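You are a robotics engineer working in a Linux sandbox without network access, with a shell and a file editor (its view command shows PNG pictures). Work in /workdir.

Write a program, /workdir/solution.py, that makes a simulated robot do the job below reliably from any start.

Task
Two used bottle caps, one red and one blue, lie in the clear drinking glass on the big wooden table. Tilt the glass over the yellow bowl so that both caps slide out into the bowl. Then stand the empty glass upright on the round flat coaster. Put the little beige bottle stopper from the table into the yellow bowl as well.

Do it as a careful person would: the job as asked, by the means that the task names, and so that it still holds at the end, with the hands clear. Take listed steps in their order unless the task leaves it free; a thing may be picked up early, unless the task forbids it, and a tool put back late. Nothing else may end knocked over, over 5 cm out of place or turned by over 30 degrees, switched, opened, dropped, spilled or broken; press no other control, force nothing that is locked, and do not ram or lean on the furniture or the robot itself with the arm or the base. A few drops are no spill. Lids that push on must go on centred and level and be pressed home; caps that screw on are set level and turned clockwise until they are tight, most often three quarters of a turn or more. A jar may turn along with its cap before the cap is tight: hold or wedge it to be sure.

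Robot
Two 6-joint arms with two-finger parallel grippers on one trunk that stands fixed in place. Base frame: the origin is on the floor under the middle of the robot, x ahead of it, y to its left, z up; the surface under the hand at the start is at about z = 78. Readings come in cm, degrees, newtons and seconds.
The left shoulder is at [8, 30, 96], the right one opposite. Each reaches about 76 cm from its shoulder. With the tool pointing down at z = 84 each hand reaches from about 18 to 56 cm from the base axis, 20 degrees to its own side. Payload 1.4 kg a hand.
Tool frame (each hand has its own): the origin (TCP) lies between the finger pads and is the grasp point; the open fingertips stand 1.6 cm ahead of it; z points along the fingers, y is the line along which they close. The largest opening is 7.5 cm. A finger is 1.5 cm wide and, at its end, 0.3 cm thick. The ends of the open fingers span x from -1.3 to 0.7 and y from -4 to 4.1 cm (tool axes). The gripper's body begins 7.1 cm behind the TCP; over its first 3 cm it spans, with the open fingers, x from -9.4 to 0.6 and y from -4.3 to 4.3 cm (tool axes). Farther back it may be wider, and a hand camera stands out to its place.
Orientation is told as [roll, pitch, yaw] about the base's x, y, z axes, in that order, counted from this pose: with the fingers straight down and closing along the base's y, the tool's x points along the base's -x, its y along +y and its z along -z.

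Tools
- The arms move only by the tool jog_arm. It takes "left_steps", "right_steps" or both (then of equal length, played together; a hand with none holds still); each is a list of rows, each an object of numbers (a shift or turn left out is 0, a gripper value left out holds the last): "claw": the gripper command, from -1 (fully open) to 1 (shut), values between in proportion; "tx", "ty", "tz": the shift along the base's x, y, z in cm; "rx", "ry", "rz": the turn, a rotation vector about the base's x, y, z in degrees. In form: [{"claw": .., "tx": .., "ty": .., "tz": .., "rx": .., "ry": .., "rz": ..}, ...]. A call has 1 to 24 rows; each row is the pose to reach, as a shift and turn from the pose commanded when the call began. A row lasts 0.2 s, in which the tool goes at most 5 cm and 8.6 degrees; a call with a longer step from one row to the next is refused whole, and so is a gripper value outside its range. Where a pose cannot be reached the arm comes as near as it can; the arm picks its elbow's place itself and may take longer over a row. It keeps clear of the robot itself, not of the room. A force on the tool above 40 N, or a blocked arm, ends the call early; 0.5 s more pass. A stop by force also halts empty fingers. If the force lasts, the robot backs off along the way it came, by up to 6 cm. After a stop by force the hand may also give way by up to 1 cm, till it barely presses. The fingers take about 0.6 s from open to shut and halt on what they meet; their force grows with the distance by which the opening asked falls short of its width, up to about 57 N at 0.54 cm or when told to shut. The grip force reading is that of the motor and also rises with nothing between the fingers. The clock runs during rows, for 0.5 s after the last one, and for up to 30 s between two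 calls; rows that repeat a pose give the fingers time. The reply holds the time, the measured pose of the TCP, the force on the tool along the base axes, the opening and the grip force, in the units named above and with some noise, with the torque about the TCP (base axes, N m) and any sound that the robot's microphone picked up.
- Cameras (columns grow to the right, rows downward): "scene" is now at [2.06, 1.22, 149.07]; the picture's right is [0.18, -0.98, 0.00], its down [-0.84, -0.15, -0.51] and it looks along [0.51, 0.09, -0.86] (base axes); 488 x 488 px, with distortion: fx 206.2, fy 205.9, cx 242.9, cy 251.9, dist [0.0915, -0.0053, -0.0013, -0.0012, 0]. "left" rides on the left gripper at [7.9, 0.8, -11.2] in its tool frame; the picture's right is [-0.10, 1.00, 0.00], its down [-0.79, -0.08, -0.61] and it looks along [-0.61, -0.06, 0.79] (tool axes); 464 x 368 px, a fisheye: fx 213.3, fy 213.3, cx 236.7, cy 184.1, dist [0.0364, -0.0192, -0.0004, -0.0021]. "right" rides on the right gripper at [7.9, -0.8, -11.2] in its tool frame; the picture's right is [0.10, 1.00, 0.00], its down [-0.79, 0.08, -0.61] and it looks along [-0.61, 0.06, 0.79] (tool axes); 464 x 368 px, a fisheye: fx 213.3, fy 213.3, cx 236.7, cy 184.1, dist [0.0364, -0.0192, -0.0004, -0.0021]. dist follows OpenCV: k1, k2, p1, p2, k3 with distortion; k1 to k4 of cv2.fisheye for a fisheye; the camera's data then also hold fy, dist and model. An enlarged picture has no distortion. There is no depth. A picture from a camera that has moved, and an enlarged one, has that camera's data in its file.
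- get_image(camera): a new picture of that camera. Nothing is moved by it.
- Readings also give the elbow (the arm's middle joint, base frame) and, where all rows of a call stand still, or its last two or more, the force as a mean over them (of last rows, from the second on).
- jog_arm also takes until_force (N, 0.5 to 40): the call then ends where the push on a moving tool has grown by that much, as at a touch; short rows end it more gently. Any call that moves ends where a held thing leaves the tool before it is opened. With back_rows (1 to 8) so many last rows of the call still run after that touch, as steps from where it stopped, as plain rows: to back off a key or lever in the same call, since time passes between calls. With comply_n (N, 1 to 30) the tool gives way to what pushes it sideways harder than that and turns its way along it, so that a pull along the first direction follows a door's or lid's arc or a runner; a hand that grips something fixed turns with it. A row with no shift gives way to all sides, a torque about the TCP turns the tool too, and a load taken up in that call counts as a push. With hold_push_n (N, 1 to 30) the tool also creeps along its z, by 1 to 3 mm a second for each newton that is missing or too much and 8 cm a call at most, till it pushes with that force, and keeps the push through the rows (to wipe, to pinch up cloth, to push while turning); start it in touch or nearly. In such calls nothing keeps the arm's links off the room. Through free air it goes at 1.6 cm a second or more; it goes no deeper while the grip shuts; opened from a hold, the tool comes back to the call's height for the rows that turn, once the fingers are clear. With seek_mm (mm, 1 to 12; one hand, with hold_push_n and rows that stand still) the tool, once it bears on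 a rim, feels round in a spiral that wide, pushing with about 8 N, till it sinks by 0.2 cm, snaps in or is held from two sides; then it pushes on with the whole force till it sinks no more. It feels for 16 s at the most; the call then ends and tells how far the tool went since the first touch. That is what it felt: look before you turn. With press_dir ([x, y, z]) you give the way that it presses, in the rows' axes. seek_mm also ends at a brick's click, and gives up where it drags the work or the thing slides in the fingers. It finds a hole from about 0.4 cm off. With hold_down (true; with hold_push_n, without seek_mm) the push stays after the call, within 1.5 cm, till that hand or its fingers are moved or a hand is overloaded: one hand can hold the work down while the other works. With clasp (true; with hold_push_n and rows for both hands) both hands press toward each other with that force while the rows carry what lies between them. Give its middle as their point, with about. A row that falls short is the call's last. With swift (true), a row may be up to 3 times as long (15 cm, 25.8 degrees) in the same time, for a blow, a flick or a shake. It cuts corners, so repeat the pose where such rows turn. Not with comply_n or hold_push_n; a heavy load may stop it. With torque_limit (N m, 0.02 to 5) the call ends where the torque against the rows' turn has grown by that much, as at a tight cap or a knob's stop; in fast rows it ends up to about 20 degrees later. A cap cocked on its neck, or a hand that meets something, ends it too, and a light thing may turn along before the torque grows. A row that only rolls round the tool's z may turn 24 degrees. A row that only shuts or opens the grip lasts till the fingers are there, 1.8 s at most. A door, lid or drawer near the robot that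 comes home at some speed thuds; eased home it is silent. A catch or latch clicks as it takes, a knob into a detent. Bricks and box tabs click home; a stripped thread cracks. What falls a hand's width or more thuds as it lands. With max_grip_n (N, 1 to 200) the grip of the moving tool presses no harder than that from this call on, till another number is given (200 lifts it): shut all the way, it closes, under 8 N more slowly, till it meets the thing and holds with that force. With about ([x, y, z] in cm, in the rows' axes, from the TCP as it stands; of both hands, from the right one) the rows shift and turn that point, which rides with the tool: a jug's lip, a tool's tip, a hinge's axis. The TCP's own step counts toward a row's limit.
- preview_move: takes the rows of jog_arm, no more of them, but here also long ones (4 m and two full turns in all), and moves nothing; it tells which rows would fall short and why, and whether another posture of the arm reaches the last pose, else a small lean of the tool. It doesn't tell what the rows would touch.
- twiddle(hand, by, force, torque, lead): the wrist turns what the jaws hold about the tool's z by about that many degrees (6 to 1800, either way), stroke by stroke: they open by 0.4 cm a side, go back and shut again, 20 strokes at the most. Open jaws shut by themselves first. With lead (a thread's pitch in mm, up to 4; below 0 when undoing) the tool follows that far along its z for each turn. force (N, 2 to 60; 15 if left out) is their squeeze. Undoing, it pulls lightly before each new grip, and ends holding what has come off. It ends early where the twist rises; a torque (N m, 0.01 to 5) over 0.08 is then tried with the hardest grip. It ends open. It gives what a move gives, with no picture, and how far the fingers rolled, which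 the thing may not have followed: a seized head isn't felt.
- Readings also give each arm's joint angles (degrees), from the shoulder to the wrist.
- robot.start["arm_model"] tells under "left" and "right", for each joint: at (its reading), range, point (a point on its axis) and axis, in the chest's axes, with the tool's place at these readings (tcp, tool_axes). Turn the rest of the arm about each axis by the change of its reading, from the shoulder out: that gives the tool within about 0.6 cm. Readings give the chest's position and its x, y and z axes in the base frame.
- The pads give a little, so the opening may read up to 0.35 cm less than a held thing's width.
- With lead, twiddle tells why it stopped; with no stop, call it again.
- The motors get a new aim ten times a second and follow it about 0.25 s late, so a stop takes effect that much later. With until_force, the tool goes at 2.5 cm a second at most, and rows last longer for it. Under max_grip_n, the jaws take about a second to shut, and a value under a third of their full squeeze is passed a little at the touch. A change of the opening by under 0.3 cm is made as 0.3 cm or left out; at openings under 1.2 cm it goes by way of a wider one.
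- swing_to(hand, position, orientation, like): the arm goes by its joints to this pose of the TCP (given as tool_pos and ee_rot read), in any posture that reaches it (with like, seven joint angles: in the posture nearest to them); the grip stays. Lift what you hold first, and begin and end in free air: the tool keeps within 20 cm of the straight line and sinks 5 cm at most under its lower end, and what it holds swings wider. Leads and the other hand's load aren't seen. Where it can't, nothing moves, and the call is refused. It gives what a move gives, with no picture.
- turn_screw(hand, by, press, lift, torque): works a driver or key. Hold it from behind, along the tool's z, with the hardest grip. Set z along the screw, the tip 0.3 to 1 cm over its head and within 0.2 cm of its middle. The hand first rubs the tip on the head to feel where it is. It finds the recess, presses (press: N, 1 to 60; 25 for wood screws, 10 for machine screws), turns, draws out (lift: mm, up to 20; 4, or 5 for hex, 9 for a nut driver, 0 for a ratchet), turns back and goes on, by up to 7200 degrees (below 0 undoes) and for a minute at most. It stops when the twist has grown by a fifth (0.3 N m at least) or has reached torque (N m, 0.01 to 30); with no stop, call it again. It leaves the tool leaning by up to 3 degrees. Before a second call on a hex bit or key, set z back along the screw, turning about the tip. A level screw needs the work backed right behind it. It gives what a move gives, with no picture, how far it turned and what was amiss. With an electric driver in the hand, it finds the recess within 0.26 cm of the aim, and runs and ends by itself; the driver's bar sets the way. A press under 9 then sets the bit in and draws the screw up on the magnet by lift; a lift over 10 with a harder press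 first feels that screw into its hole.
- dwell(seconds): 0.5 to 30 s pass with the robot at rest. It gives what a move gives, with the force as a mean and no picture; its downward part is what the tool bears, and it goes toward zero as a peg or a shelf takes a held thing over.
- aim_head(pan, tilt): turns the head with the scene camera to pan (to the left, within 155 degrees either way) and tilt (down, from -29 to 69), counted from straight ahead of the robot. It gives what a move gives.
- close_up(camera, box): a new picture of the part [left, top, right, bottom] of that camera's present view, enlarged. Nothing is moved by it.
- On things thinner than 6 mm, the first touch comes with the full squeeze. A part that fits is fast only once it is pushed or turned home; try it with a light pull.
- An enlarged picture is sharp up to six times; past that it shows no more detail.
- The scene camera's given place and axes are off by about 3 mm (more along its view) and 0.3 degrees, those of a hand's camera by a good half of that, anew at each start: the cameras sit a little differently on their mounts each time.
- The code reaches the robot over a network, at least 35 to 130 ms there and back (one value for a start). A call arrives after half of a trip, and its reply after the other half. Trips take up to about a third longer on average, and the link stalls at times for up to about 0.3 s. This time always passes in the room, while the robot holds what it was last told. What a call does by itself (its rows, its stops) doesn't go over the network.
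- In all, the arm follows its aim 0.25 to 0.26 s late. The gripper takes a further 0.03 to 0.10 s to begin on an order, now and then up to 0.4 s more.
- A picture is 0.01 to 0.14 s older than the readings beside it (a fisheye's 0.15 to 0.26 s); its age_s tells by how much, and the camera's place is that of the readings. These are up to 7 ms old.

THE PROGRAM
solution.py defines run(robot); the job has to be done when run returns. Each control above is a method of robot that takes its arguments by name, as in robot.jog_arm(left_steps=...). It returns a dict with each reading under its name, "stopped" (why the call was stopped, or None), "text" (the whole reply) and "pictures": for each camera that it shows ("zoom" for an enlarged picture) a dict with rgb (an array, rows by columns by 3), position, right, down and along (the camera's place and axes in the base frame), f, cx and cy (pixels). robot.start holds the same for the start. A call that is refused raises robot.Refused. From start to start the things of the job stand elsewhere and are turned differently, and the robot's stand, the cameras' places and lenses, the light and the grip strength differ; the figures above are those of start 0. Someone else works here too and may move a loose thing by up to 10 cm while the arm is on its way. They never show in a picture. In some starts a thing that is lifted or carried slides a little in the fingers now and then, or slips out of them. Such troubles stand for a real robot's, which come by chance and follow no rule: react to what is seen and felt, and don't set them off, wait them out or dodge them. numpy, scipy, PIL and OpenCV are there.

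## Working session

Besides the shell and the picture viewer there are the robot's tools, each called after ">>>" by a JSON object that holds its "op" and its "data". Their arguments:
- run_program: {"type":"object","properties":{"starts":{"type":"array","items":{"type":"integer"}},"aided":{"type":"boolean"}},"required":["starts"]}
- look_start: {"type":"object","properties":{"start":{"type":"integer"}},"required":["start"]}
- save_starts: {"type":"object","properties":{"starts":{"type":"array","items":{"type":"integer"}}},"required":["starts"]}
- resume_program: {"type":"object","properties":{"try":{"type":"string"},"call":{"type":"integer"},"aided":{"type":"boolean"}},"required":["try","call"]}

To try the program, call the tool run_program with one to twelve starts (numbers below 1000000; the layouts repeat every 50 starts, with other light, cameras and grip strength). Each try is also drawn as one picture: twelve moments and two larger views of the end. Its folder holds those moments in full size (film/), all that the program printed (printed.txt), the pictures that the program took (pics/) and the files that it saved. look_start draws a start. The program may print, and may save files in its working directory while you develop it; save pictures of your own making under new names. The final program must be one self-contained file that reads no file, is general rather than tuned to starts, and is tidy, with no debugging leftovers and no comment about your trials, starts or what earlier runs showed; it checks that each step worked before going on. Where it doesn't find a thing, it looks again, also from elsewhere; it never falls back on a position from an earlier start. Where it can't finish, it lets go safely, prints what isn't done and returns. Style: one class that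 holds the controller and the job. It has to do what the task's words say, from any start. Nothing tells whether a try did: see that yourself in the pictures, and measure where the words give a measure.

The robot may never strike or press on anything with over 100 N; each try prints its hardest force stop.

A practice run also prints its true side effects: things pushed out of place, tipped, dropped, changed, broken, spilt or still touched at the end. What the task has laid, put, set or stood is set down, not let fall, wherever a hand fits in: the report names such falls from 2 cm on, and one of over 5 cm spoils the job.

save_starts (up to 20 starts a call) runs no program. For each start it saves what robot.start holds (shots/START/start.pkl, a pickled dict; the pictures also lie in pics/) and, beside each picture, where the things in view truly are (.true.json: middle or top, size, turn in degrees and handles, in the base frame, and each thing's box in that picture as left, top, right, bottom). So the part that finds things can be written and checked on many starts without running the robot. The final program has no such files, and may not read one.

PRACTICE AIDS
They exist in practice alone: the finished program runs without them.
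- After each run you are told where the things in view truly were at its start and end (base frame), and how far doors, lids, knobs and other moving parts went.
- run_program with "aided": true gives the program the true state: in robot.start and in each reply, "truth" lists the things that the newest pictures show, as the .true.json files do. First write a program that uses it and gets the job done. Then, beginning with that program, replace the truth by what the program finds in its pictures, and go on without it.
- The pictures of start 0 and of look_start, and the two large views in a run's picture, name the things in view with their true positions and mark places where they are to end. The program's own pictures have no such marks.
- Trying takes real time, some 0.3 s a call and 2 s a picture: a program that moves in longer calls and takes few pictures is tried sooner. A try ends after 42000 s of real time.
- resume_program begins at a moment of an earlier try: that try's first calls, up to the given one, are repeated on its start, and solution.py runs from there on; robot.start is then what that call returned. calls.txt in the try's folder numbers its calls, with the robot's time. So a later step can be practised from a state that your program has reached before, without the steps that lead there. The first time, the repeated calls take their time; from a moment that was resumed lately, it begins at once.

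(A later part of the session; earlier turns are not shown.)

>>> {"op": "run_program", "data": {"starts": [20,24,109,113,67,16,102,207,208,210], "aided": true}}

```text
start 20: the program ran to its end; ended at 246 s after 177 calls; force stops 0; side effects: none; picture: runs/021_start20/film.png
truly, at the start (base frame, cm): ribbed glass middle [56.0, -5.0, 82.7], turned 90.0 degrees; enamel bowl middle [67.7, 27.0, 81.1], turned 9.0 degrees; cork coaster middle [52.2, -35.0, 78.3], turned -8.0 degrees; cork middle [48.3, 14.6, 79.9], turned 82.0 degrees
truly, at the end (base frame, cm): ribbed glass middle [52.7, -35.1, 83.3], turned 39.0 degrees; enamel bowl middle [67.7, 27.0, 81.1], turned 9.0 degrees; used crown cap middle [68.7, 24.7, 78.7], turned 8.0 degrees; cork coaster middle [52.2, -35.0, 78.3], turned -8.0 degrees; cork middle [66.3, 26.7, 79.5], turned 113.0 degrees
Done: the caps and the cork are in the bowl, and the glass stands on the coaster.

start 24: the program ran to its end; ended at 140 s after 93 calls; force stops 0; side effects: none; picture: runs/021_start24/film.png
truly, at the start (base frame, cm): ribbed glass middle [46.0, 0.0, 82.7], turned 90.0 degrees; enamel bowl middle [42.5, 24.3, 81.1], turned -101.0 degrees; cork coaster middle [37.9, -18.5, 78.3], turned 2.0 degrees; cork middle [41.5, 13.2, 79.9], turned 5.0 degrees; bread cloth middle [76.1, -51.9, 86.2], its own corners [[102.3, -61.4, 78.1], [83.9, -27.1, 78.1], [51.1, -41.7, 78.1], [68.3, -76.3, 78.1]], 56% lying open; bread basket middle [76.0, -52.0, 82.6], turned 90.0 degrees
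truly, at the end (base frame, cm): ribbed glass middle [38.2, -19.5, 83.3], turned 56.0 degrees; enamel bowl middle [42.5, 24.3, 81.1], turned -101.0 degrees; used crown cap middle [41.1, 25.8, 78.7], turned 103.0 degrees; used crown cap middle [45.2, 24.3, 78.7], turned -20.0 degrees; cork coaster middle [37.9, -18.5, 78.3], turned 2.0 degrees; cork middle [42.5, 22.2, 79.5], turned 51.0 degrees
Done: the caps and the cork are in the bowl, and the glass stands on the coaster.

start 109: the program ran to its end; ended at 227 s after 160 calls; force stops 0; side effects: none; picture: runs/021_start109/film.png
truly, at the start (base frame, cm): ribbed glass middle [56.0, -5.0, 82.7], turned 90.0 degrees; enamel bowl middle [50.6, 11.5, 81.1], turned 20.0 degrees; cork coaster middle [68.9, -21.8, 78.3], turned 85.0 degrees; cork middle [46.7, -7.0, 79.9], turned 8.0 degrees
truly, at the end (base frame, cm): ribbed glass middle [69.4, -21.9, 83.3], turned 42.0 degrees; enamel bowl middle [50.6, 11.5, 81.1], turned 20.0 degrees; used crown cap middle [52.7, 10.9, 78.7], turned -163.0 degrees; used crown cap middle [48.5, 9.8, 78.7], turned -124.0 degrees; cork coaster middle [68.9, -21.8, 78.3], turned 85.0 degrees; cork middle [52.4, 10.7, 80.9], turned 31.0 degrees
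Done: the caps and the cork are in the bowl, and the glass stands on the coaster.

start 113: the program ran to its end; ended at 196 s after 139 calls; force stops 0; side effects: none; picture: runs/021_start113/film.png
truly, at the start (base frame, cm): ribbed glass middle [51.0, 0.0, 82.7], turned 90.0 degrees; enamel bowl middle [57.5, 31.1, 81.1], turned 45.0 degrees; cork coaster middle [43.8, -32.0, 78.3], turned 76.0 degrees; cork middle [43.8, 0.1, 79.9], turned 119.0 degrees
truly, at the end (base frame, cm): ribbed glass middle [44.7, -32.1, 83.3], turned -23.0 degrees; enamel bowl middle [57.5, 31.1, 81.1], turned 45.0 degrees; used crown cap middle [56.8, 31.2, 79.4], turned -8.0 degrees; used crown cap middle [58.3, 30.6, 78.7], turned 147.0 degrees; cork coaster middle [43.8, -32.0, 78.3], turned 76.0 degrees; cork middle [57.7, 31.2, 81.6], turned 174.0 degrees
Done: the caps and the cork are in the bowl, and the glass stands on the coaster.

start 67: the program ran to its end; ended at 188 s after 136 calls; force stops 0; side effects: none; picture: runs/021_start67/film.png
truly, at the start (base frame, cm): ribbed glass middle [56.0, 5.0, 82.7], turned 90.0 degrees; enamel bowl middle [65.6, 35.6, 81.1], turned 106.0 degrees; cork coaster middle [67.6, -10.1, 78.3], turned 140.0 degrees; cork middle [46.3, 19.8, 79.9], turned 169.0 degrees
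truly, at the end (base frame, cm): ribbed glass middle [68.2, -10.2, 83.3], turned 65.0 degrees; enamel bowl middle [65.6, 35.6, 81.1], turned 106.0 degrees; used crown cap middle [66.9, 37.8, 79.1], turned -50.0 degrees; used crown cap middle [64.8, 38.3, 78.7], turned 178.0 degrees; cork coaster middle [67.6, -10.1, 78.3], turned 140.0 degrees; cork middle [67.7, 35.3, 80.3], turned -161.0 degrees
Done: the caps and the cork are in the bowl, and the glass stands on the coaster.

start 16: the program ran to its end; ended at 196 s after 140 calls; force stops 0; side effects: none; picture: runs/021_start16/film.png
truly, at the start (base frame, cm): ribbed glass middle [46.0, -5.0, 82.7], turned 90.0 degrees; enamel bowl middle [61.1, 8.0, 81.1], turned -145.0 degrees; cork coaster middle [58.2, -19.4, 78.3], turned -158.0 degrees; cork middle [43.3, 2.0, 79.9], turned -119.0 degrees
truly, at the end (base frame, cm): ribbed glass middle [57.6, -20.0, 83.3], turned 122.0 degrees; enamel bowl middle [61.1, 8.0, 81.1], turned -145.0 degrees; used crown cap middle [63.4, 9.4, 78.7], turned 158.0 degrees; used crown cap middle [58.7, 8.1, 78.7], turned -107.0 degrees; cork coaster middle [58.2, -19.4, 78.3], turned -158.0 degrees; cork middle [61.7, 7.5, 80.3], turned -87.0 degrees
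Done: the caps and the cork are in the bowl, and the glass stands on the coaster.

start 102: the program ran to its end; ended at 186 s after 130 calls; force stops 0; side effects: none; picture: runs/021_start102/film.png
truly, at the start (base frame, cm): ribbed glass middle [51.0, -5.0, 82.7], turned 90.0 degrees; enamel bowl middle [59.6, 27.6, 81.1], turned -115.0 degrees; cork coaster middle [47.9, -37.6, 78.3], turned 51.0 degrees; cork middle [53.0, 4.3, 79.9], turned -37.0 degrees
truly, at the end (base frame, cm): ribbed glass middle [48.4, -37.7, 83.3], turned 13.0 degrees; enamel bowl middle [59.6, 27.6, 81.1], turned -115.0 degrees; used crown cap middle [57.7, 29.1, 78.7], turned -129.0 degrees; used crown cap middle [62.3, 27.6, 78.7], turned 173.0 degrees; cork coaster middle [47.9, -37.6, 78.3], turned 51.0 degrees; cork middle [59.7, 27.4, 80.3], turned -12.0 degrees
Done: the caps and the cork are in the bowl, and the glass stands on the coaster.

start 207: the program ran to its end; ended at 311 s after 187 calls; force stops 0; side effects: none; picture: runs/021_start207/film.png
truly, at the start (base frame, cm): ribbed glass middle [56.0, -5.0, 82.7], turned 90.0 degrees; enamel bowl middle [72.5, 22.2, 81.1], turned 119.0 degrees; cork coaster middle [49.2, -27.2, 78.3], turned 28.0 degrees; cork middle [49.6, -5.4, 79.9], turned -62.0 degrees
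truly, at the end (base frame, cm): ribbed glass middle [49.9, -27.0, 83.3], turned 23.0 degrees; enamel bowl middle [72.5, 22.2, 81.1], turned 119.0 degrees; used crown cap middle [74.7, 20.8, 78.7], turned 99.0 degrees; cork coaster middle [49.2, -27.2, 78.3], turned 28.0 degrees; cork middle [71.2, 23.1, 80.1], turned -116.0 degrees
Not done: the blue cap is not seen in the bowl.

start 208: the program ran to its end; ended at 307 s after 181 calls; force stops 0; side effects: none; picture: runs/021_start208/film.png
truly, at the start (base frame, cm): ribbed glass middle [51.0, -5.0, 82.7], turned 90.0 degrees; enamel bowl middle [65.6, 17.4, 81.1], turned 139.0 degrees; cork coaster middle [61.8, -17.0, 78.3], turned -107.0 degrees; cork middle [43.7, 7.5, 79.9], turned -99.0 degrees
truly, at the end (base frame, cm): ribbed glass middle [62.4, -17.4, 83.3], turned 48.0 degrees; enamel bowl middle [65.7, 17.4, 81.1], turned 139.0 degrees; used crown cap middle [63.0, 17.1, 79.4], turned 130.0 degrees; cork coaster middle [61.8, -17.0, 78.3], turned -107.0 degrees; cork middle [67.2, 17.1, 80.3], turned -79.0 degrees
Not done: the blue cap is not seen in the bowl.

start 210: the program ran to its end; ended at 291 s after 189 calls; force stops 0; side effects: none; picture: runs/021_start210/film.png
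truly, at the start (base frame, cm): ribbed glass middle [51.0, 0.0, 82.7], turned 90.0 degrees; enamel bowl middle [49.4, 20.2, 81.1], turned -2.0 degrees; cork coaster middle [60.1, -14.4, 78.3], turned 63.0 degrees; cork middle [55.0, 9.7, 79.9], turned -136.0 degrees
truly, at the end (base frame, cm): ribbed glass middle [60.8, -14.4, 83.3], turned -52.0 degrees; enamel bowl middle [49.4, 20.2, 81.1], turned -2.0 degrees; used crown cap middle [50.6, 22.0, 78.7], turned 73.0 degrees; used crown cap middle [48.9, 19.2, 78.7], turned 12.0 degrees; cork coaster middle [60.1, -14.4, 78.3], turned 63.0 degrees; cork middle [49.5, 20.1, 80.9], turned -91.0 degrees
Mishap: the glass slipped out of the left hand
Mishap: the fallen glass is out of reach
Done: the caps and the cork are in the bowl, and the glass stands on the coaster.
```

```bash
cd /workdir; ls; ls runs | tail -30; wc -l main.py
```

```text
body.py
devbase.py
devwrap.py
ed.py
edit1.py
edit10.py
edit11.py
edit12.py
edit13.py
edit14.py
edit2.py
edit3.py
edit4.py
edit5.py
edit6.py
edit9.py
ends.py
ends2.py
fitg.py
fr.pkl
gd.pkl
gdata.py
gf.pkl
gfit.py
held.pkl
hf.pkl
jumps.py
lib.py
lying.pkl
main.py
main_v1.py
main_v2.py
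main_v3.py
main_v4.py
main_v5.py
main_v6.py
mk.sh
mont.py
pics
reg.py
runs
sc.npy
scan.py
scen_cork.py
scen_drop.py
scen_lift.py
scen_stop.py
scen_tip.py
shots
show.py
slide.py
solution.py
start0
summ.py
t1.py
t10.py
t11.py
t12.py
t13.py
t14.py
t15.py
t16.py
t17.py
t18.py
t19.py
t2.py
t20.py
t21.py
t22.py
t23.py
t24.py
t25.py
t26.py
t27.py
t28.py
t29.py
t3.py
t30.py
t31.py
t32.py
t33.py
t34.py
t35.py
t36.py
t37.py
t4.py
t40.py
t41.py
t42.py
t43.py
t44.py
t45.py
t46.py
t47.py
t48.py
t49.py
t5.py
t50.py
t51.py
t52.py
t53.py
t6.py
t7.py
t8.py
t9.py
trace.txt
v
017_start171
017_start172
017_start173
017_start174
017_start175
018_start170
018_start172
018_start176
018_start177
019_start178
019_start179
019_start200
019_start201
019_start202
019_start203
020_start205
020_start206
020_start211
020_start216
020_start224
021_start102
021_start109
021_start113
021_start16
021_start20
021_start207
021_start208
021_start210
021_start24
021_start67
1320 main.py
```

```bash
cd /workdir; sed -n 1,480p main.py
```

```text
"""Pour two bottle caps from a glass into a bowl, stand the glass on a coaster and
put a cork into the bowl.

The head camera finds the things and maps the grain of the table top. Matching a
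hand camera's picture with that map tells where the hand truly is. Poses are 4 x 4
matrices in the base frame, lengths are in cm and angles in degrees.
"""
import functools
import itertools

import cv2
import numpy as np
from scipy.optimize import least_squares
from scipy.spatial.transform import Rotation

HANDS = ("left", "right")
CAPS = ("red cap", "blue cap")
TABLE = 78.0
# Things as solids of revolution: radius at the foot, radius at the top, height.
# The glass goes by another name, and by the room that it takes, if it falls over.
SOLIDS = {
    "glass": (2.5, 3.35, 9.3),
    "fallen glass": (5.0, 5.0, 6.5),
    "bowl": (4.4, 7.35, 6.1),
    "coaster": (4.7, 4.7, 0.6),
    "cork": (1.1, 1.1, 3.8),
    **dict.fromkeys(CAPS, (1.42, 1.42, 0.6)),
}
BOWL_FLOOR = 0.45
# The colour class of each opaque thing.
COLOUR = {"bowl": "yellow", "coaster": "tan", "cork": "tan", "red cap": "red", "blue cap": "blue"}
# The least score at which a thing counts as found.
FOUND = {"glass": 0.33, "fallen glass": 0.29, "bowl": 0.3, "coaster": 0.4, "cork": 0.55,
         **dict.fromkeys(CAPS, 0.3)}
OPENING = 7.5
# Joint angles out of the head camera's way; and, without the first, high over the table.
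PARKED = np.array([-35.0, 0.0, 70.0, 60.0, 90.0, 0.0])
LOOKOUT = np.array([35.0, 50.0, 80.0, 90.0, 0.0])
# How far each joint trails its command; and, for each cm of the tool's lever about it,
# how much farther it trails and how far it sags under the glass.
FRICTION = np.array([0.2, 0.0, 0.2, 0.35, 0.2, 0.25])
DRAG = np.array([0.0, 0.015, 0.006, 0.004, 0.034, 0.0])
SAG = np.array([0.0, 0.009, 0.012, 0.063, 0.067, 0.0])
# The map of the table top: its corner, the side of a cell and its size in cells.
MAP_CORNER, CELL, MAP_SIZE = np.array([15.0, -70.0]), 0.125, (720, 1120)


# ---------------------------------------------------------------- geometry

def shift(x=0.0, y=0.0, z=0.0):
    pose = np.eye(4)
    pose[:3, 3] = x, y, z
    return pose


def turn(axis, angle):
    """The turn about the x, y or z axis."""
    i, j = {"x": (1, 2), "y": (2, 0), "z": (0, 1)}[axis]
    pose = np.eye(4)
    pose[i, i] = pose[j, j] = np.cos(np.radians(angle))
    pose[j, i] = np.sin(np.radians(angle))
    pose[i, j] = -pose[j, i]
    return pose


def apply(pose, points):
    return np.asarray(points, float) @ pose[:3, :3].T + pose[:3, 3]


def difference(start, end):
    """The shift and the rotation vector that lead from one pose to another."""
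    spin = Rotation.from_matrix(end[:3, :3] @ start[:3, :3].T).as_rotvec(degrees=True)
    return np.r_[end[:3, 3] - start[:3, 3], spin]


def displaced(pose, change):
    """The pose, shifted and turned about its own origin."""
    result = pose.copy()
    result[:3, 3] += change[:3]
    result[:3, :3] = Rotation.from_rotvec(change[3:], degrees=True).as_matrix() @ pose[:3, :3]
    return result


def as_row(change):
    return dict(zip(("tx", "ty", "tz", "rx", "ry", "rz"), change.tolist()))


def row_count(change, step, angle):
    return int(max(np.linalg.norm(change[:3]) / step, np.linalg.norm(change[3:]) / angle)) + 1


def tilt_of(pose):
    return np.degrees(np.arccos(np.clip(pose[2, 2], -1, 1)))


@functools.lru_cache(maxsize=None)
def solid_points(name, rings=2, count=24):
    """Points on the wall of a thing that stands at the origin."""
    foot, top, height = SOLIDS[name]
    angle = np.linspace(0, 2 * np.pi, count, endpoint=False)
    return np.vstack([
        np.c_[r * np.cos(angle), r * np.sin(angle), np.full(count, z)]
        for r, z in zip(np.linspace(foot, top, rings), np.linspace(0, height, rings))])


def lying_points(name, direction):
    """Points on the wall of a cylinder that lies on the origin, with its axis in this direction."""
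    radius, _, height = SOLIDS[name]
    return apply(shift(z=radius) @ turn("z", direction) @ turn("y", 90) @ shift(z=-height / 2), solid_points(name))


def fallen_pose(place, direction):
    """The pose of a glass that lies with its middle over place and its mouth in this direction."""
    return shift(*place) @ turn("z", direction) @ shift(z=2.9) @ turn("y", 86) @ shift(z=-SOLIDS["glass"][2] / 2)


@functools.lru_cache(maxsize=None)
def hand_points(gap):
    """Points on the fingers, the gripper's body and the camera, in the tool frame."""
    points = []
    for z in np.linspace(1.6, -7.1, 10):
        edge = np.interp(-z, [-1.6, 2.5, 3.6, 4.5, 5.8], [-0.6, -3.9, -6.0, -8.0, -8.9])
        thick = np.interp(-z, [-1.6, 5.8], [0.3, 2.7])
        across = np.linspace(edge, 0.7, int((0.7 - edge) / 1.5) + 2)
        faces = [gap / 2, -gap / 2, gap / 2 + thick, -gap / 2 - thick]
        points += itertools.product(across, faces, [z])
    points += itertools.product(np.linspace(-9.4, 0.6, 7), np.linspace(-4.3, 4.3, 7), [-7.1, -9.0])
    points += [(-4.4 + 3.2 * np.cos(a), 3.2 * np.sin(a), z)
               for a in np.arange(10) * np.pi / 5 for z in np.arange(-10.0, -21.0, -2.0)]
    points += itertools.product(np.arange(-1.0, 8.0, 1.5), [-1.0, 1.0], [-11.3, -12.7])
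    points += itertools.product([6.9, 8.6, 10.3], [-2.1, 0.0, 2.1], [-10.5, -12.1, -13.7])
    return np.array(points)


def distance_to(name, place, points):
    """Signed distance of points from a standing thing; the bowl is hollow."""
    foot, top, height = SOLIDS[name]
    r = np.hypot(points[:, 0] - place[0], points[:, 1] - place[1])
    z = points[:, 2] - place[2]
    if name == "bowl":
        along = np.clip(((r - foot) * (top - foot) + z * height) / ((top - foot) ** 2 + height ** 2), 0, 1)
        return np.hypot(r - foot - along * (top - foot), z - along * height) - 0.3
    out, over = r - top, z - height
    return np.where((out > 0) & (over > 0), np.hypot(out, over), np.maximum(out, over))


# ---------------------------------------------------------------- pictures

def camera_pose(picture):
    pose = shift(*picture["position"])
    axes = np.column_stack([picture[key] for key in ("right", "down", "along")])
    pose[:3, :3] = Rotation.from_matrix(axes).as_matrix()
    return pose


def project(picture, points):
    """Pixels of points of the base frame; those far off the lens's axis get -1."""
    local = apply(np.linalg.inv(picture["pose"]), points)
    x, y, z = local[..., 0], local[..., 1], local[..., 2]
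    visible = z > 0.4 * np.linalg.norm(local, axis=-1)
    u, v = x / np.maximum(z, 1e-3), y / np.maximum(z, 1e-3)
    r2 = u * u + v * v + 1e-12
    if picture.get("model") == "fisheye":
        angle = np.arctan(np.sqrt(r2))
        gain = angle * np.polyval([*picture["dist"][::-1], 1], angle ** 2) / np.sqrt(r2)
        u, v = u * gain, v * gain
    elif picture.get("model") == "radial":
        k1, k2, p1, p2, k3 = picture["dist"]
        gain = np.polyval([k3, k2, k1, 1], r2)
        u, v = (u * gain + 2 * p1 * u * v + p2 * (r2 + 2 * u * u),
                v * gain + p1 * (r2 + 2 * v * v) + 2 * p2 * u * v)
    pixels = np.stack([picture["cx"] + picture["f"] * u,
                       picture["cy"] + picture.get("fy", picture["f"]) * v], -1)
    return np.where(visible[..., None], pixels, -1.0)


def level_grid(corner, size, z, cell=CELL):
    x, y = np.meshgrid(*[c + cell * np.arange(n) for c, n in zip(corner, size)], indexing="ij")
    return np.dstack([x, y, np.full_like(x, z)])


def sample(picture, layer, points):
    """The values of a picture's layer at a grid of points; zero where it doesn't reach."""
    pixels = project(picture, points).astype(np.float32)
    return cv2.remap(layer.astype(np.float32), pixels[..., 0], pixels[..., 1], cv2.INTER_LINEAR)


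def through(picture, points, z):
    """Where the camera's rays through points meet the level z."""
    eye = picture["pose"][:3, 3]
    rays = np.asarray(points, float) - eye
    return eye + rays * (z - eye[2]) / np.minimum(rays[..., 2:], -1e-3)


def silhouette(picture, points):
    """The mask of the pixels that the hull of these points covers."""
    pixels = project(picture, points)
    mask = np.zeros(picture["rgb"].shape[:2], np.uint8)
    pixels = pixels[(pixels != -1).any(axis=1)]
    if len(pixels):
        cv2.fillConvexPoly(mask, cv2.convexHull(pixels.round().astype(np.int32)), 1)
    return mask > 0


def layers(picture):
    """Brightness and colour classes, taken relative to the wood in the same picture."""
    rgb = cv2.GaussianBlur(picture["rgb"].astype(np.float32), (0, 0), 0.9) + 4
    warm, sallow = np.log(rgb[..., 0] / rgb[..., 1]), np.log(rgb[..., 1] / rgb[..., 2])
    lit = rgb.max(axis=2) > 45
    likely = lit & (warm > 0.15) & (sallow < 0.8 * warm + 0.08) & (sallow > -0.1)
    usual = [np.median(a[likely]) if likely.sum() > 500 else b for a, b in ((warm, 0.37), (sallow, 0.2))]
    warm, sallow = warm - usual[0], sallow - usual[1]
    yellow = sallow - 0.6 * warm
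    grey = np.log(picture["rgb"].astype(np.float32) @ np.float32([0.3, 0.5, 0.2]) + 8)
    return {
        "grey": grey,
        "ruddy": warm - 0.12 * sallow,
        "wood": lit & (abs(yellow) < 0.135) & (warm > -0.22) & (warm < 0.3),
        "tan": (yellow >= 0.135) & (yellow < 0.48) & (warm > -0.27) & (rgb[..., 0] > 30),
        "yellow": lit & (yellow >= 0.42) & (warm > -0.3),
        "red": lit & (warm > 0.33) & (sallow < 0.5 * warm - 0.12),
        "blue": lit & (warm + sallow < -0.95),
    }


def grain(grey, valid):
    """The fine pattern of the wood with even contrast."""
    weight = valid.astype(np.float32)

    def blur(values, sigma):
        return (cv2.GaussianBlur(values * weight, (0, 0), sigma)
                / (cv2.GaussianBlur(weight, (0, 0), sigma) + 1e-4))

    detail = blur(grey, 0.9) - blur(grey, 7)
    return np.clip(detail / (np.sqrt(blur(detail ** 2, 14)) + 0.004), -3, 3) * weight


def peak(scores):
    """The best score and its place in cells, interpolated."""
    _, best, _, (j, i) = cv2.minMaxLoc(scores)
    place = np.array([i, j], float)
    if not (0 < i < scores.shape[0] - 1 and 0 < j < scores.shape[1] - 1):
        return 0.0, place
    for k, (a, b) in enumerate([(scores[i - 1, j], scores[i + 1, j]), (scores[i, j - 1], scores[i, j + 1])]):
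        place[k] += (b - a) / (2 * (2 * best - a - b) + 1e-9)
    return best, place


def outline_kernels(offsets, band):
    """Two sets of weights: for a band just inside the hull of these points and one just outside."""
    half = int((abs(offsets).max() + band) / CELL) + 2
    hull = cv2.convexHull((offsets[:, ::-1] / CELL * 4 + half * 4 + 1.5).round().astype(np.int32))
    body = cv2.fillConvexPoly(np.zeros((8 * half + 4,) * 2, np.uint8), hull, 1)
    depth = (cv2.distanceTransform(body, cv2.DIST_L2, 5)
             - cv2.distanceTransform(1 - body, cv2.DIST_L2, 5)) * CELL / 4
    bands = (depth > 0) & (depth < band), (depth <= 0) & (depth > -band)
    return [cv2.resize(np.float32(16 * b / b.sum()), (2 * half + 1,) * 2, interpolation=cv2.INTER_AREA)
            for b in bands]


def outline_scores(picture, colour, points, centre, reach):
    """How well a solid, given by points about its foot, fits a colour's outline at the cells around a centre."""
    evidence = 2 * np.float32(picture[colour]) - (
        picture[colour] | picture["wood"] | picture["tan"] | picture["yellow"])
    level, cells = TABLE + points[:, 2].max() * 0.6, int(reach / CELL)
    offsets = through(picture, np.r_[centre[:2], TABLE] + points, level)[:, :2] - centre[:2]
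    if abs(offsets).max() > 25:
        return np.zeros((2 * cells + 1,) * 2, np.float32)
    kernels = outline_kernels(offsets, 0.9 if abs(points[:, :2]).max() > 3 else 0.5)
    margin = cells + len(kernels[0]) // 2
    seen = sample(picture, evidence, level_grid(centre[:2] - margin * CELL, [2 * margin + 1] * 2, level))
    inside, outside = [cv2.matchTemplate(seen, kernel, cv2.TM_CCORR) for kernel in kernels]
    return np.minimum((inside - outside) / 2, np.minimum(inside, -outside) + 0.15)


def rim_scores(picture, centre, reach):
    """How well the thin dark ring of a standing glass's rim shows at the cells around a centre."""
    _, radius, height = SOLIDS["glass"]
    cells, half = int(reach / CELL), int(radius / CELL) + 4
    grid = level_grid(centre[:2] - (cells + half) * CELL, [2 * (cells + half) + 1] * 2, centre[2] + height)
    grey = sample(picture, picture["grey"], grid)
    dark = cv2.morphologyEx(grey, cv2.MORPH_BLACKHAT, cv2.getStructuringElement(cv2.MORPH_ELLIPSE, (7, 7)))
    off = abs(np.hypot(*np.mgrid[-half:half + 1, -half:half + 1]) * CELL - (radius - 0.11))
    ring, beside = np.exp(-(off / 0.1) ** 2), np.exp(-((off - 0.42) / 0.1) ** 2)
    kernel = (ring / ring.sum() - beside / beside.sum()).astype(np.float32)
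    return cv2.matchTemplate(np.clip(dark / 0.35, 0, 1), kernel, cv2.TM_CCORR)


def best_place(scores, centre):
    """The best of the scores around a centre, and its place on the centre's level."""
    score, at = peak(scores)
    return score, centre + [*(at - len(scores) // 2) * CELL, 0]


def find(picture, name, centre, reach, lying=False, taken=()):
    """Score (1 for a perfect fit), place and direction of a thing; the direction is None unless it lies.

    In doubt the thing is taken to lie or stand as `lying` says. It is not sought in the
    circles (middle, radius) that are `taken`.
    """
    if name == "glass":
        return (*best_place(rim_scores(picture, centre, reach), centre), None)
    if name == "fallen glass":
        return max((fit_fallen(picture, spot) for spot in pale_spots(picture, centre, reach)), key=lambda fit: fit[0])
    shapes = {None: solid_points(name)}
    if name == "cork":
        shapes.update({direction: lying_points(name, direction) for direction in range(0, 180, 15)})
    rough = outline_scores(picture, COLOUR[name], shapes[None], centre, reach)
    cells = level_grid(centre[:2] - len(rough) // 2 * CELL, rough.shape, TABLE)
    fits, taken = [], list(taken)
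    for _ in range(3):
        while taken:
            middle, radius = taken.pop()
            rough[np.linalg.norm(cells - middle, axis=2) < radius] = 0
        spot = best_place(rough, centre)[1]
        fits += [(*best_place(outline_scores(picture, COLOUR[name], points, spot, 2.5), spot), direction)
                 for direction, points in shapes.items()]
        taken.append((spot, 3.0))
    return max(fits, key=lambda fit: fit[0] + 0.15 * ((fit[2] is not None) == lying))


def on_table(picture, place):
    """Whether the table top surrounds a place."""
    top = picture["wood"] | picture["tan"] | picture["yellow"]
    return sample(picture, top, level_grid(place[:2] - 5, (21, 21), TABLE, 0.5)).mean() > 0.7


def line_directions(grey):
    """For each pixel the direction of the edge or thin line there, as a vector of twice its angle."""
    def slope(sigma, dx, dy, scale):
        return cv2.Sobel(cv2.GaussianBlur(grey, (0, 0), sigma), cv2.CV_32F, dx, dy, scale=scale)

    x, y = slope(0.7, 1, 0, 0.125), slope(0.7, 0, 1, 0.125)
    xx, yy, xy = slope(0.9, 2, 0, 0.25), slope(0.9, 0, 2, 0.25), slope(0.9, 1, 1, 0.25)
    field = 0
    for parts, noise in (([y * y - x * x, -2 * x * y, x * x + y * y], 0.008),
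                         ([yy * yy - xx * xx, -2 * xy * (xx + yy), xx * xx + yy * yy + 2 * xy * xy], 0.006)):
        tensor = cv2.GaussianBlur(np.dstack(parts), (0, 0), 0.7)
        field = field + tensor[..., :2] / (tensor[..., 2:] + noise ** 2) / 2
    return field


@functools.lru_cache(maxsize=None)
def glass_lines():
    """Short strokes on and beside the walls, rim and foot of a glass seen along x, and their weights."""
    def wall(side, out, z):
        radius = np.interp(z, [0.5, 4.2, 9.3], [2.5, 2.93, 3.25]) + out
        return -0.15 * radius, side * radius, z

    def ring(radius, z, angle):
        return radius * np.cos(angle), radius * np.sin(angle), z

    arcs = ((3.22, 9.35, 0, 1), (3.22, 9.35, np.pi, 1), (2.4, 0.62, 0, 1), (2.4, 0.7, np.pi, 0.5),
            (2.45, -0.08, np.pi, 1))
    strokes = [(wall(side, out, z), wall(side, out, z + 0.1), weight / 78)
               for side in (-1, 1) for z in np.linspace(0.6, 8.8, 12)
               for out, weight in ((-0.25, 0.5), (0.0, 0.5), (0.4, -1.0))]
    strokes += [(ring(radius, z + up, angle), ring(radius, z + up, angle + 0.03), share * weight / 52)
                for radius, z, half, share in arcs for angle in half + np.linspace(-1.2, 1.2, 8)
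                for up, weight in ((-0.4, -0.5), (0.0, 1.0), (0.4, -0.5))]
    return np.array([stroke[:2] for stroke in strokes]), np.array([stroke[2] for stroke in strokes])


def glass_scores(picture, poses):
    """How well a view from the side shows the glass's lines at each of these poses."""
    strokes, weights = glass_lines()
    field, scores = line_directions(picture["grey"]), []
    for part in np.array_split(np.array(poses), len(poses) // 500 + 1):
        axes, feet = part[:, :3, :3], part[:, :3, 3]
        rays = np.einsum("nji,nj->in", axes, feet - picture["pose"][:3, 3])
        axes = axes @ Rotation.from_rotvec(np.outer(np.arctan2(rays[1], rays[0]), [0, 0, 1])).as_matrix()
        pixels = project(picture, strokes @ axes.transpose(0, 2, 1)[:, None] + feet[:, None, None]).astype(np.float32)
        seen = cv2.remap(field, pixels[:, :, 0].copy(), None, cv2.INTER_LINEAR)
        angle = 2 * np.arctan2(*(pixels[:, :, 1] - pixels[:, :, 0]).T[::-1]).T
        scores.append((seen[..., 0] * np.cos(angle) + seen[..., 1] * np.sin(angle)) @ weights)
    return np.concatenate(scores)


def glass_is_at(picture, place):
    """Whether a view from the side shows the glass standing at place, and no better outline around it."""
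    eye = picture["pose"][:2, 3]
    distance = np.linalg.norm(place[:2] - eye)
    bearing = np.degrees(np.arctan2(*(place[:2] - eye)[::-1]))
    tries = list(itertools.product(np.arange(-32.0, 32.1, 0.5), np.arange(max(12.0 - distance, -10.0), 10.0, 0.6)))
    scores = glass_scores(picture, [shift(*eye, place[2]) @ turn("z", bearing + swing) @ shift(distance + farther)
                                    for swing, farther in tries])
    swing, farther = tries[scores.argmax()]
    return scores.max() > 0.22 and abs(np.radians(swing)) * distance < 0.7 and abs(farther) < 2.3


def glass_slide(picture, pose):
    """How far along its axis a held glass shows from this pose; it may be a little off in other ways too."""
    middle = SOLIDS["glass"][2] / 2
    tries = np.array(list(itertools.product(
        np.arange(-1.0, 1.1, 0.5), np.arange(-0.4, 0.5, 0.2), np.arange(-5.0, 1.1, 0.125), range(-15, 16, 5))))
    scores = glass_scores(picture, [pose @ shift(x, y, z + middle) @ turn("y", lean) @ shift(z=-middle)
                                    for x, y, z, lean in tries])
    scores -= abs(tries) @ [0.05, 0.0, 0.005, 0.003]
    return tries[scores.argmax(), 2] if scores.max() > 0.22 else 0.0


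def pale_spots(picture, centre, reach):
    """The three places around a centre where the wood looks palest, as it does through a lying glass."""
    cells = int(2 * reach)
    grid = level_grid(centre[:2] - cells / 2, [2 * cells + 1] * 2, TABLE + 2.9, 0.5)
    wood = cv2.erode(np.float32(picture["wood"]), np.ones((5, 5)))
    ruddy, share = [sample(picture, cv2.GaussianBlur(a, (0, 0), 1.5), grid) for a in (picture["ruddy"] * wood, wood)]
    wide, narrow = [cv2.GaussianBlur(np.dstack([ruddy, share]), (0, 0), sigma) + 1e-4 for sigma in (12, 4)]
    pale = (wide[..., 0] / wide[..., 1] - narrow[..., 0] / narrow[..., 1]) * (narrow[..., 1] > 0.5)
    for _ in range(3):
        spot = grid.reshape(-1, 3)[pale.argmax()]
        pale[np.linalg.norm(grid - spot, axis=2) < 5] = -1
        yield np.r_[spot[:2], TABLE]


def fit_fallen(picture, spot):
    """Score, place and direction of the glass as it lies near a spot."""
    best = np.r_[spot[:2], 0.0]
    for reach, step, swing, notch in ((3.0, 0.3, 180, 8), (0.45, 0.15, 8, 2)):
        across = np.arange(-reach, reach + 0.01, step)
        tries = best + list(itertools.product(across, across, range(-swing, swing, notch)))
        scores = glass_scores(picture, [fallen_pose((x, y, TABLE), direction) for x, y, direction in tries])
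        best = tries[(scores - 0.02 * np.linalg.norm(tries[:, :2] - spot[:2], axis=1)).argmax()]
    return scores.max(), np.r_[best[:2], TABLE], best[2]


def patch_area(picture, mask):
    """The area in square cm of a mask's largest solid patch, taken to lie on the table."""
    count, labels = cv2.connectedComponents(cv2.morphologyEx(np.uint8(mask), cv2.MORPH_OPEN, np.ones((3, 3))))
    largest = max([(labels == k).sum() for k in range(1, count)] + [0])
    return largest * ((picture["pose"][2, 3] - TABLE) / picture["f"]) ** 2


def bowl_holds(picture, place, name):
    """Whether the cork or a cap shows within the rim of the bowl at place and over its floor."""
    foot, top = np.split(solid_points("bowl"), 2)
    inside = silhouette(picture, place + top * ([1, 1, 1] if name in CAPS else [0.9, 0.9, 1]))
    inside &= silhouette(picture, place + np.vstack([foot, foot + [0, 0, 3]]) * [1.1, 1.1, 1])
    enamel = inside & picture["yellow"]
    if enamel.sum() < 100:
        return False
    if name in CAPS:
        return patch_area(picture, inside & picture[COLOUR[name]]) > 0.2
    inside &= cv2.dilate(np.uint8(picture["red"] | picture["blue"]), np.ones((7, 7))) == 0
    return patch_area(picture, inside & (picture["ruddy"] > np.median(picture["ruddy"][enamel]) + 0.05)) > 0.9


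def glass_holds(picture, place, cap):
    """Whether a cap shows at the bottom of the glass that stands at place."""
    bottom = silhouette(picture, place + solid_points("glass", 4)[:48])
    return patch_area(picture, bottom & picture[COLOUR[cap]]) > 0.5


def match_grain(pattern, picture, search, step):
    """Pairs of table points, as a picture places them and as the map has them, with scores."""
    eye = picture["pose"][:3, 3]
    height, half = eye[2] - TABLE, 16
    middle = (eye[:2] + 8 * picture["pose"][:2, 2] - MAP_CORNER) / CELL
    extent = min(30, 2.4 * height + 6) / CELL
    low = np.clip(middle - extent, 0, MAP_SIZE).astype(int)
    high = np.clip(middle + extent, 0, MAP_SIZE).astype(int)
    if (high - low).min() < 2 * (half + search):
        return np.zeros((0, 7))
    grid = level_grid(MAP_CORNER + low * CELL, high - low, TABLE)
    valid = sample(picture, cv2.erode(picture["wood"].astype(np.uint8), np.ones((5, 5))), grid) > 0.99
    valid &= np.linalg.norm(grid - eye, axis=2) < 3.4 * height
    seen = grain(sample(picture, picture["grey"], grid), valid)
    known = np.pad(pattern, search)[low[0]:, low[1]:]
    pairs = []
    for i, j in itertools.product(*[range(half, n - half, step) for n in seen.shape]):
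        patch = np.s_[i - half:i + half + 1, j - half:j + half + 1]
        if valid[patch].mean() > 0.75:
            window = known[i - half:i + half + 1 + 2 * search, j - half:j + half + 1 + 2 * search]
            score, at = peak(cv2.matchTemplate(window, seen[patch], cv2.TM_CCORR_NORMED))
            if score > 0.3:
                pairs.append([*grid[i, j], *(grid[i, j] + [*(at - search) * CELL, 0]), score])
    return np.reshape(pairs, (-1, 7))


def fit_camera(picture, pairs, tolerance):
```

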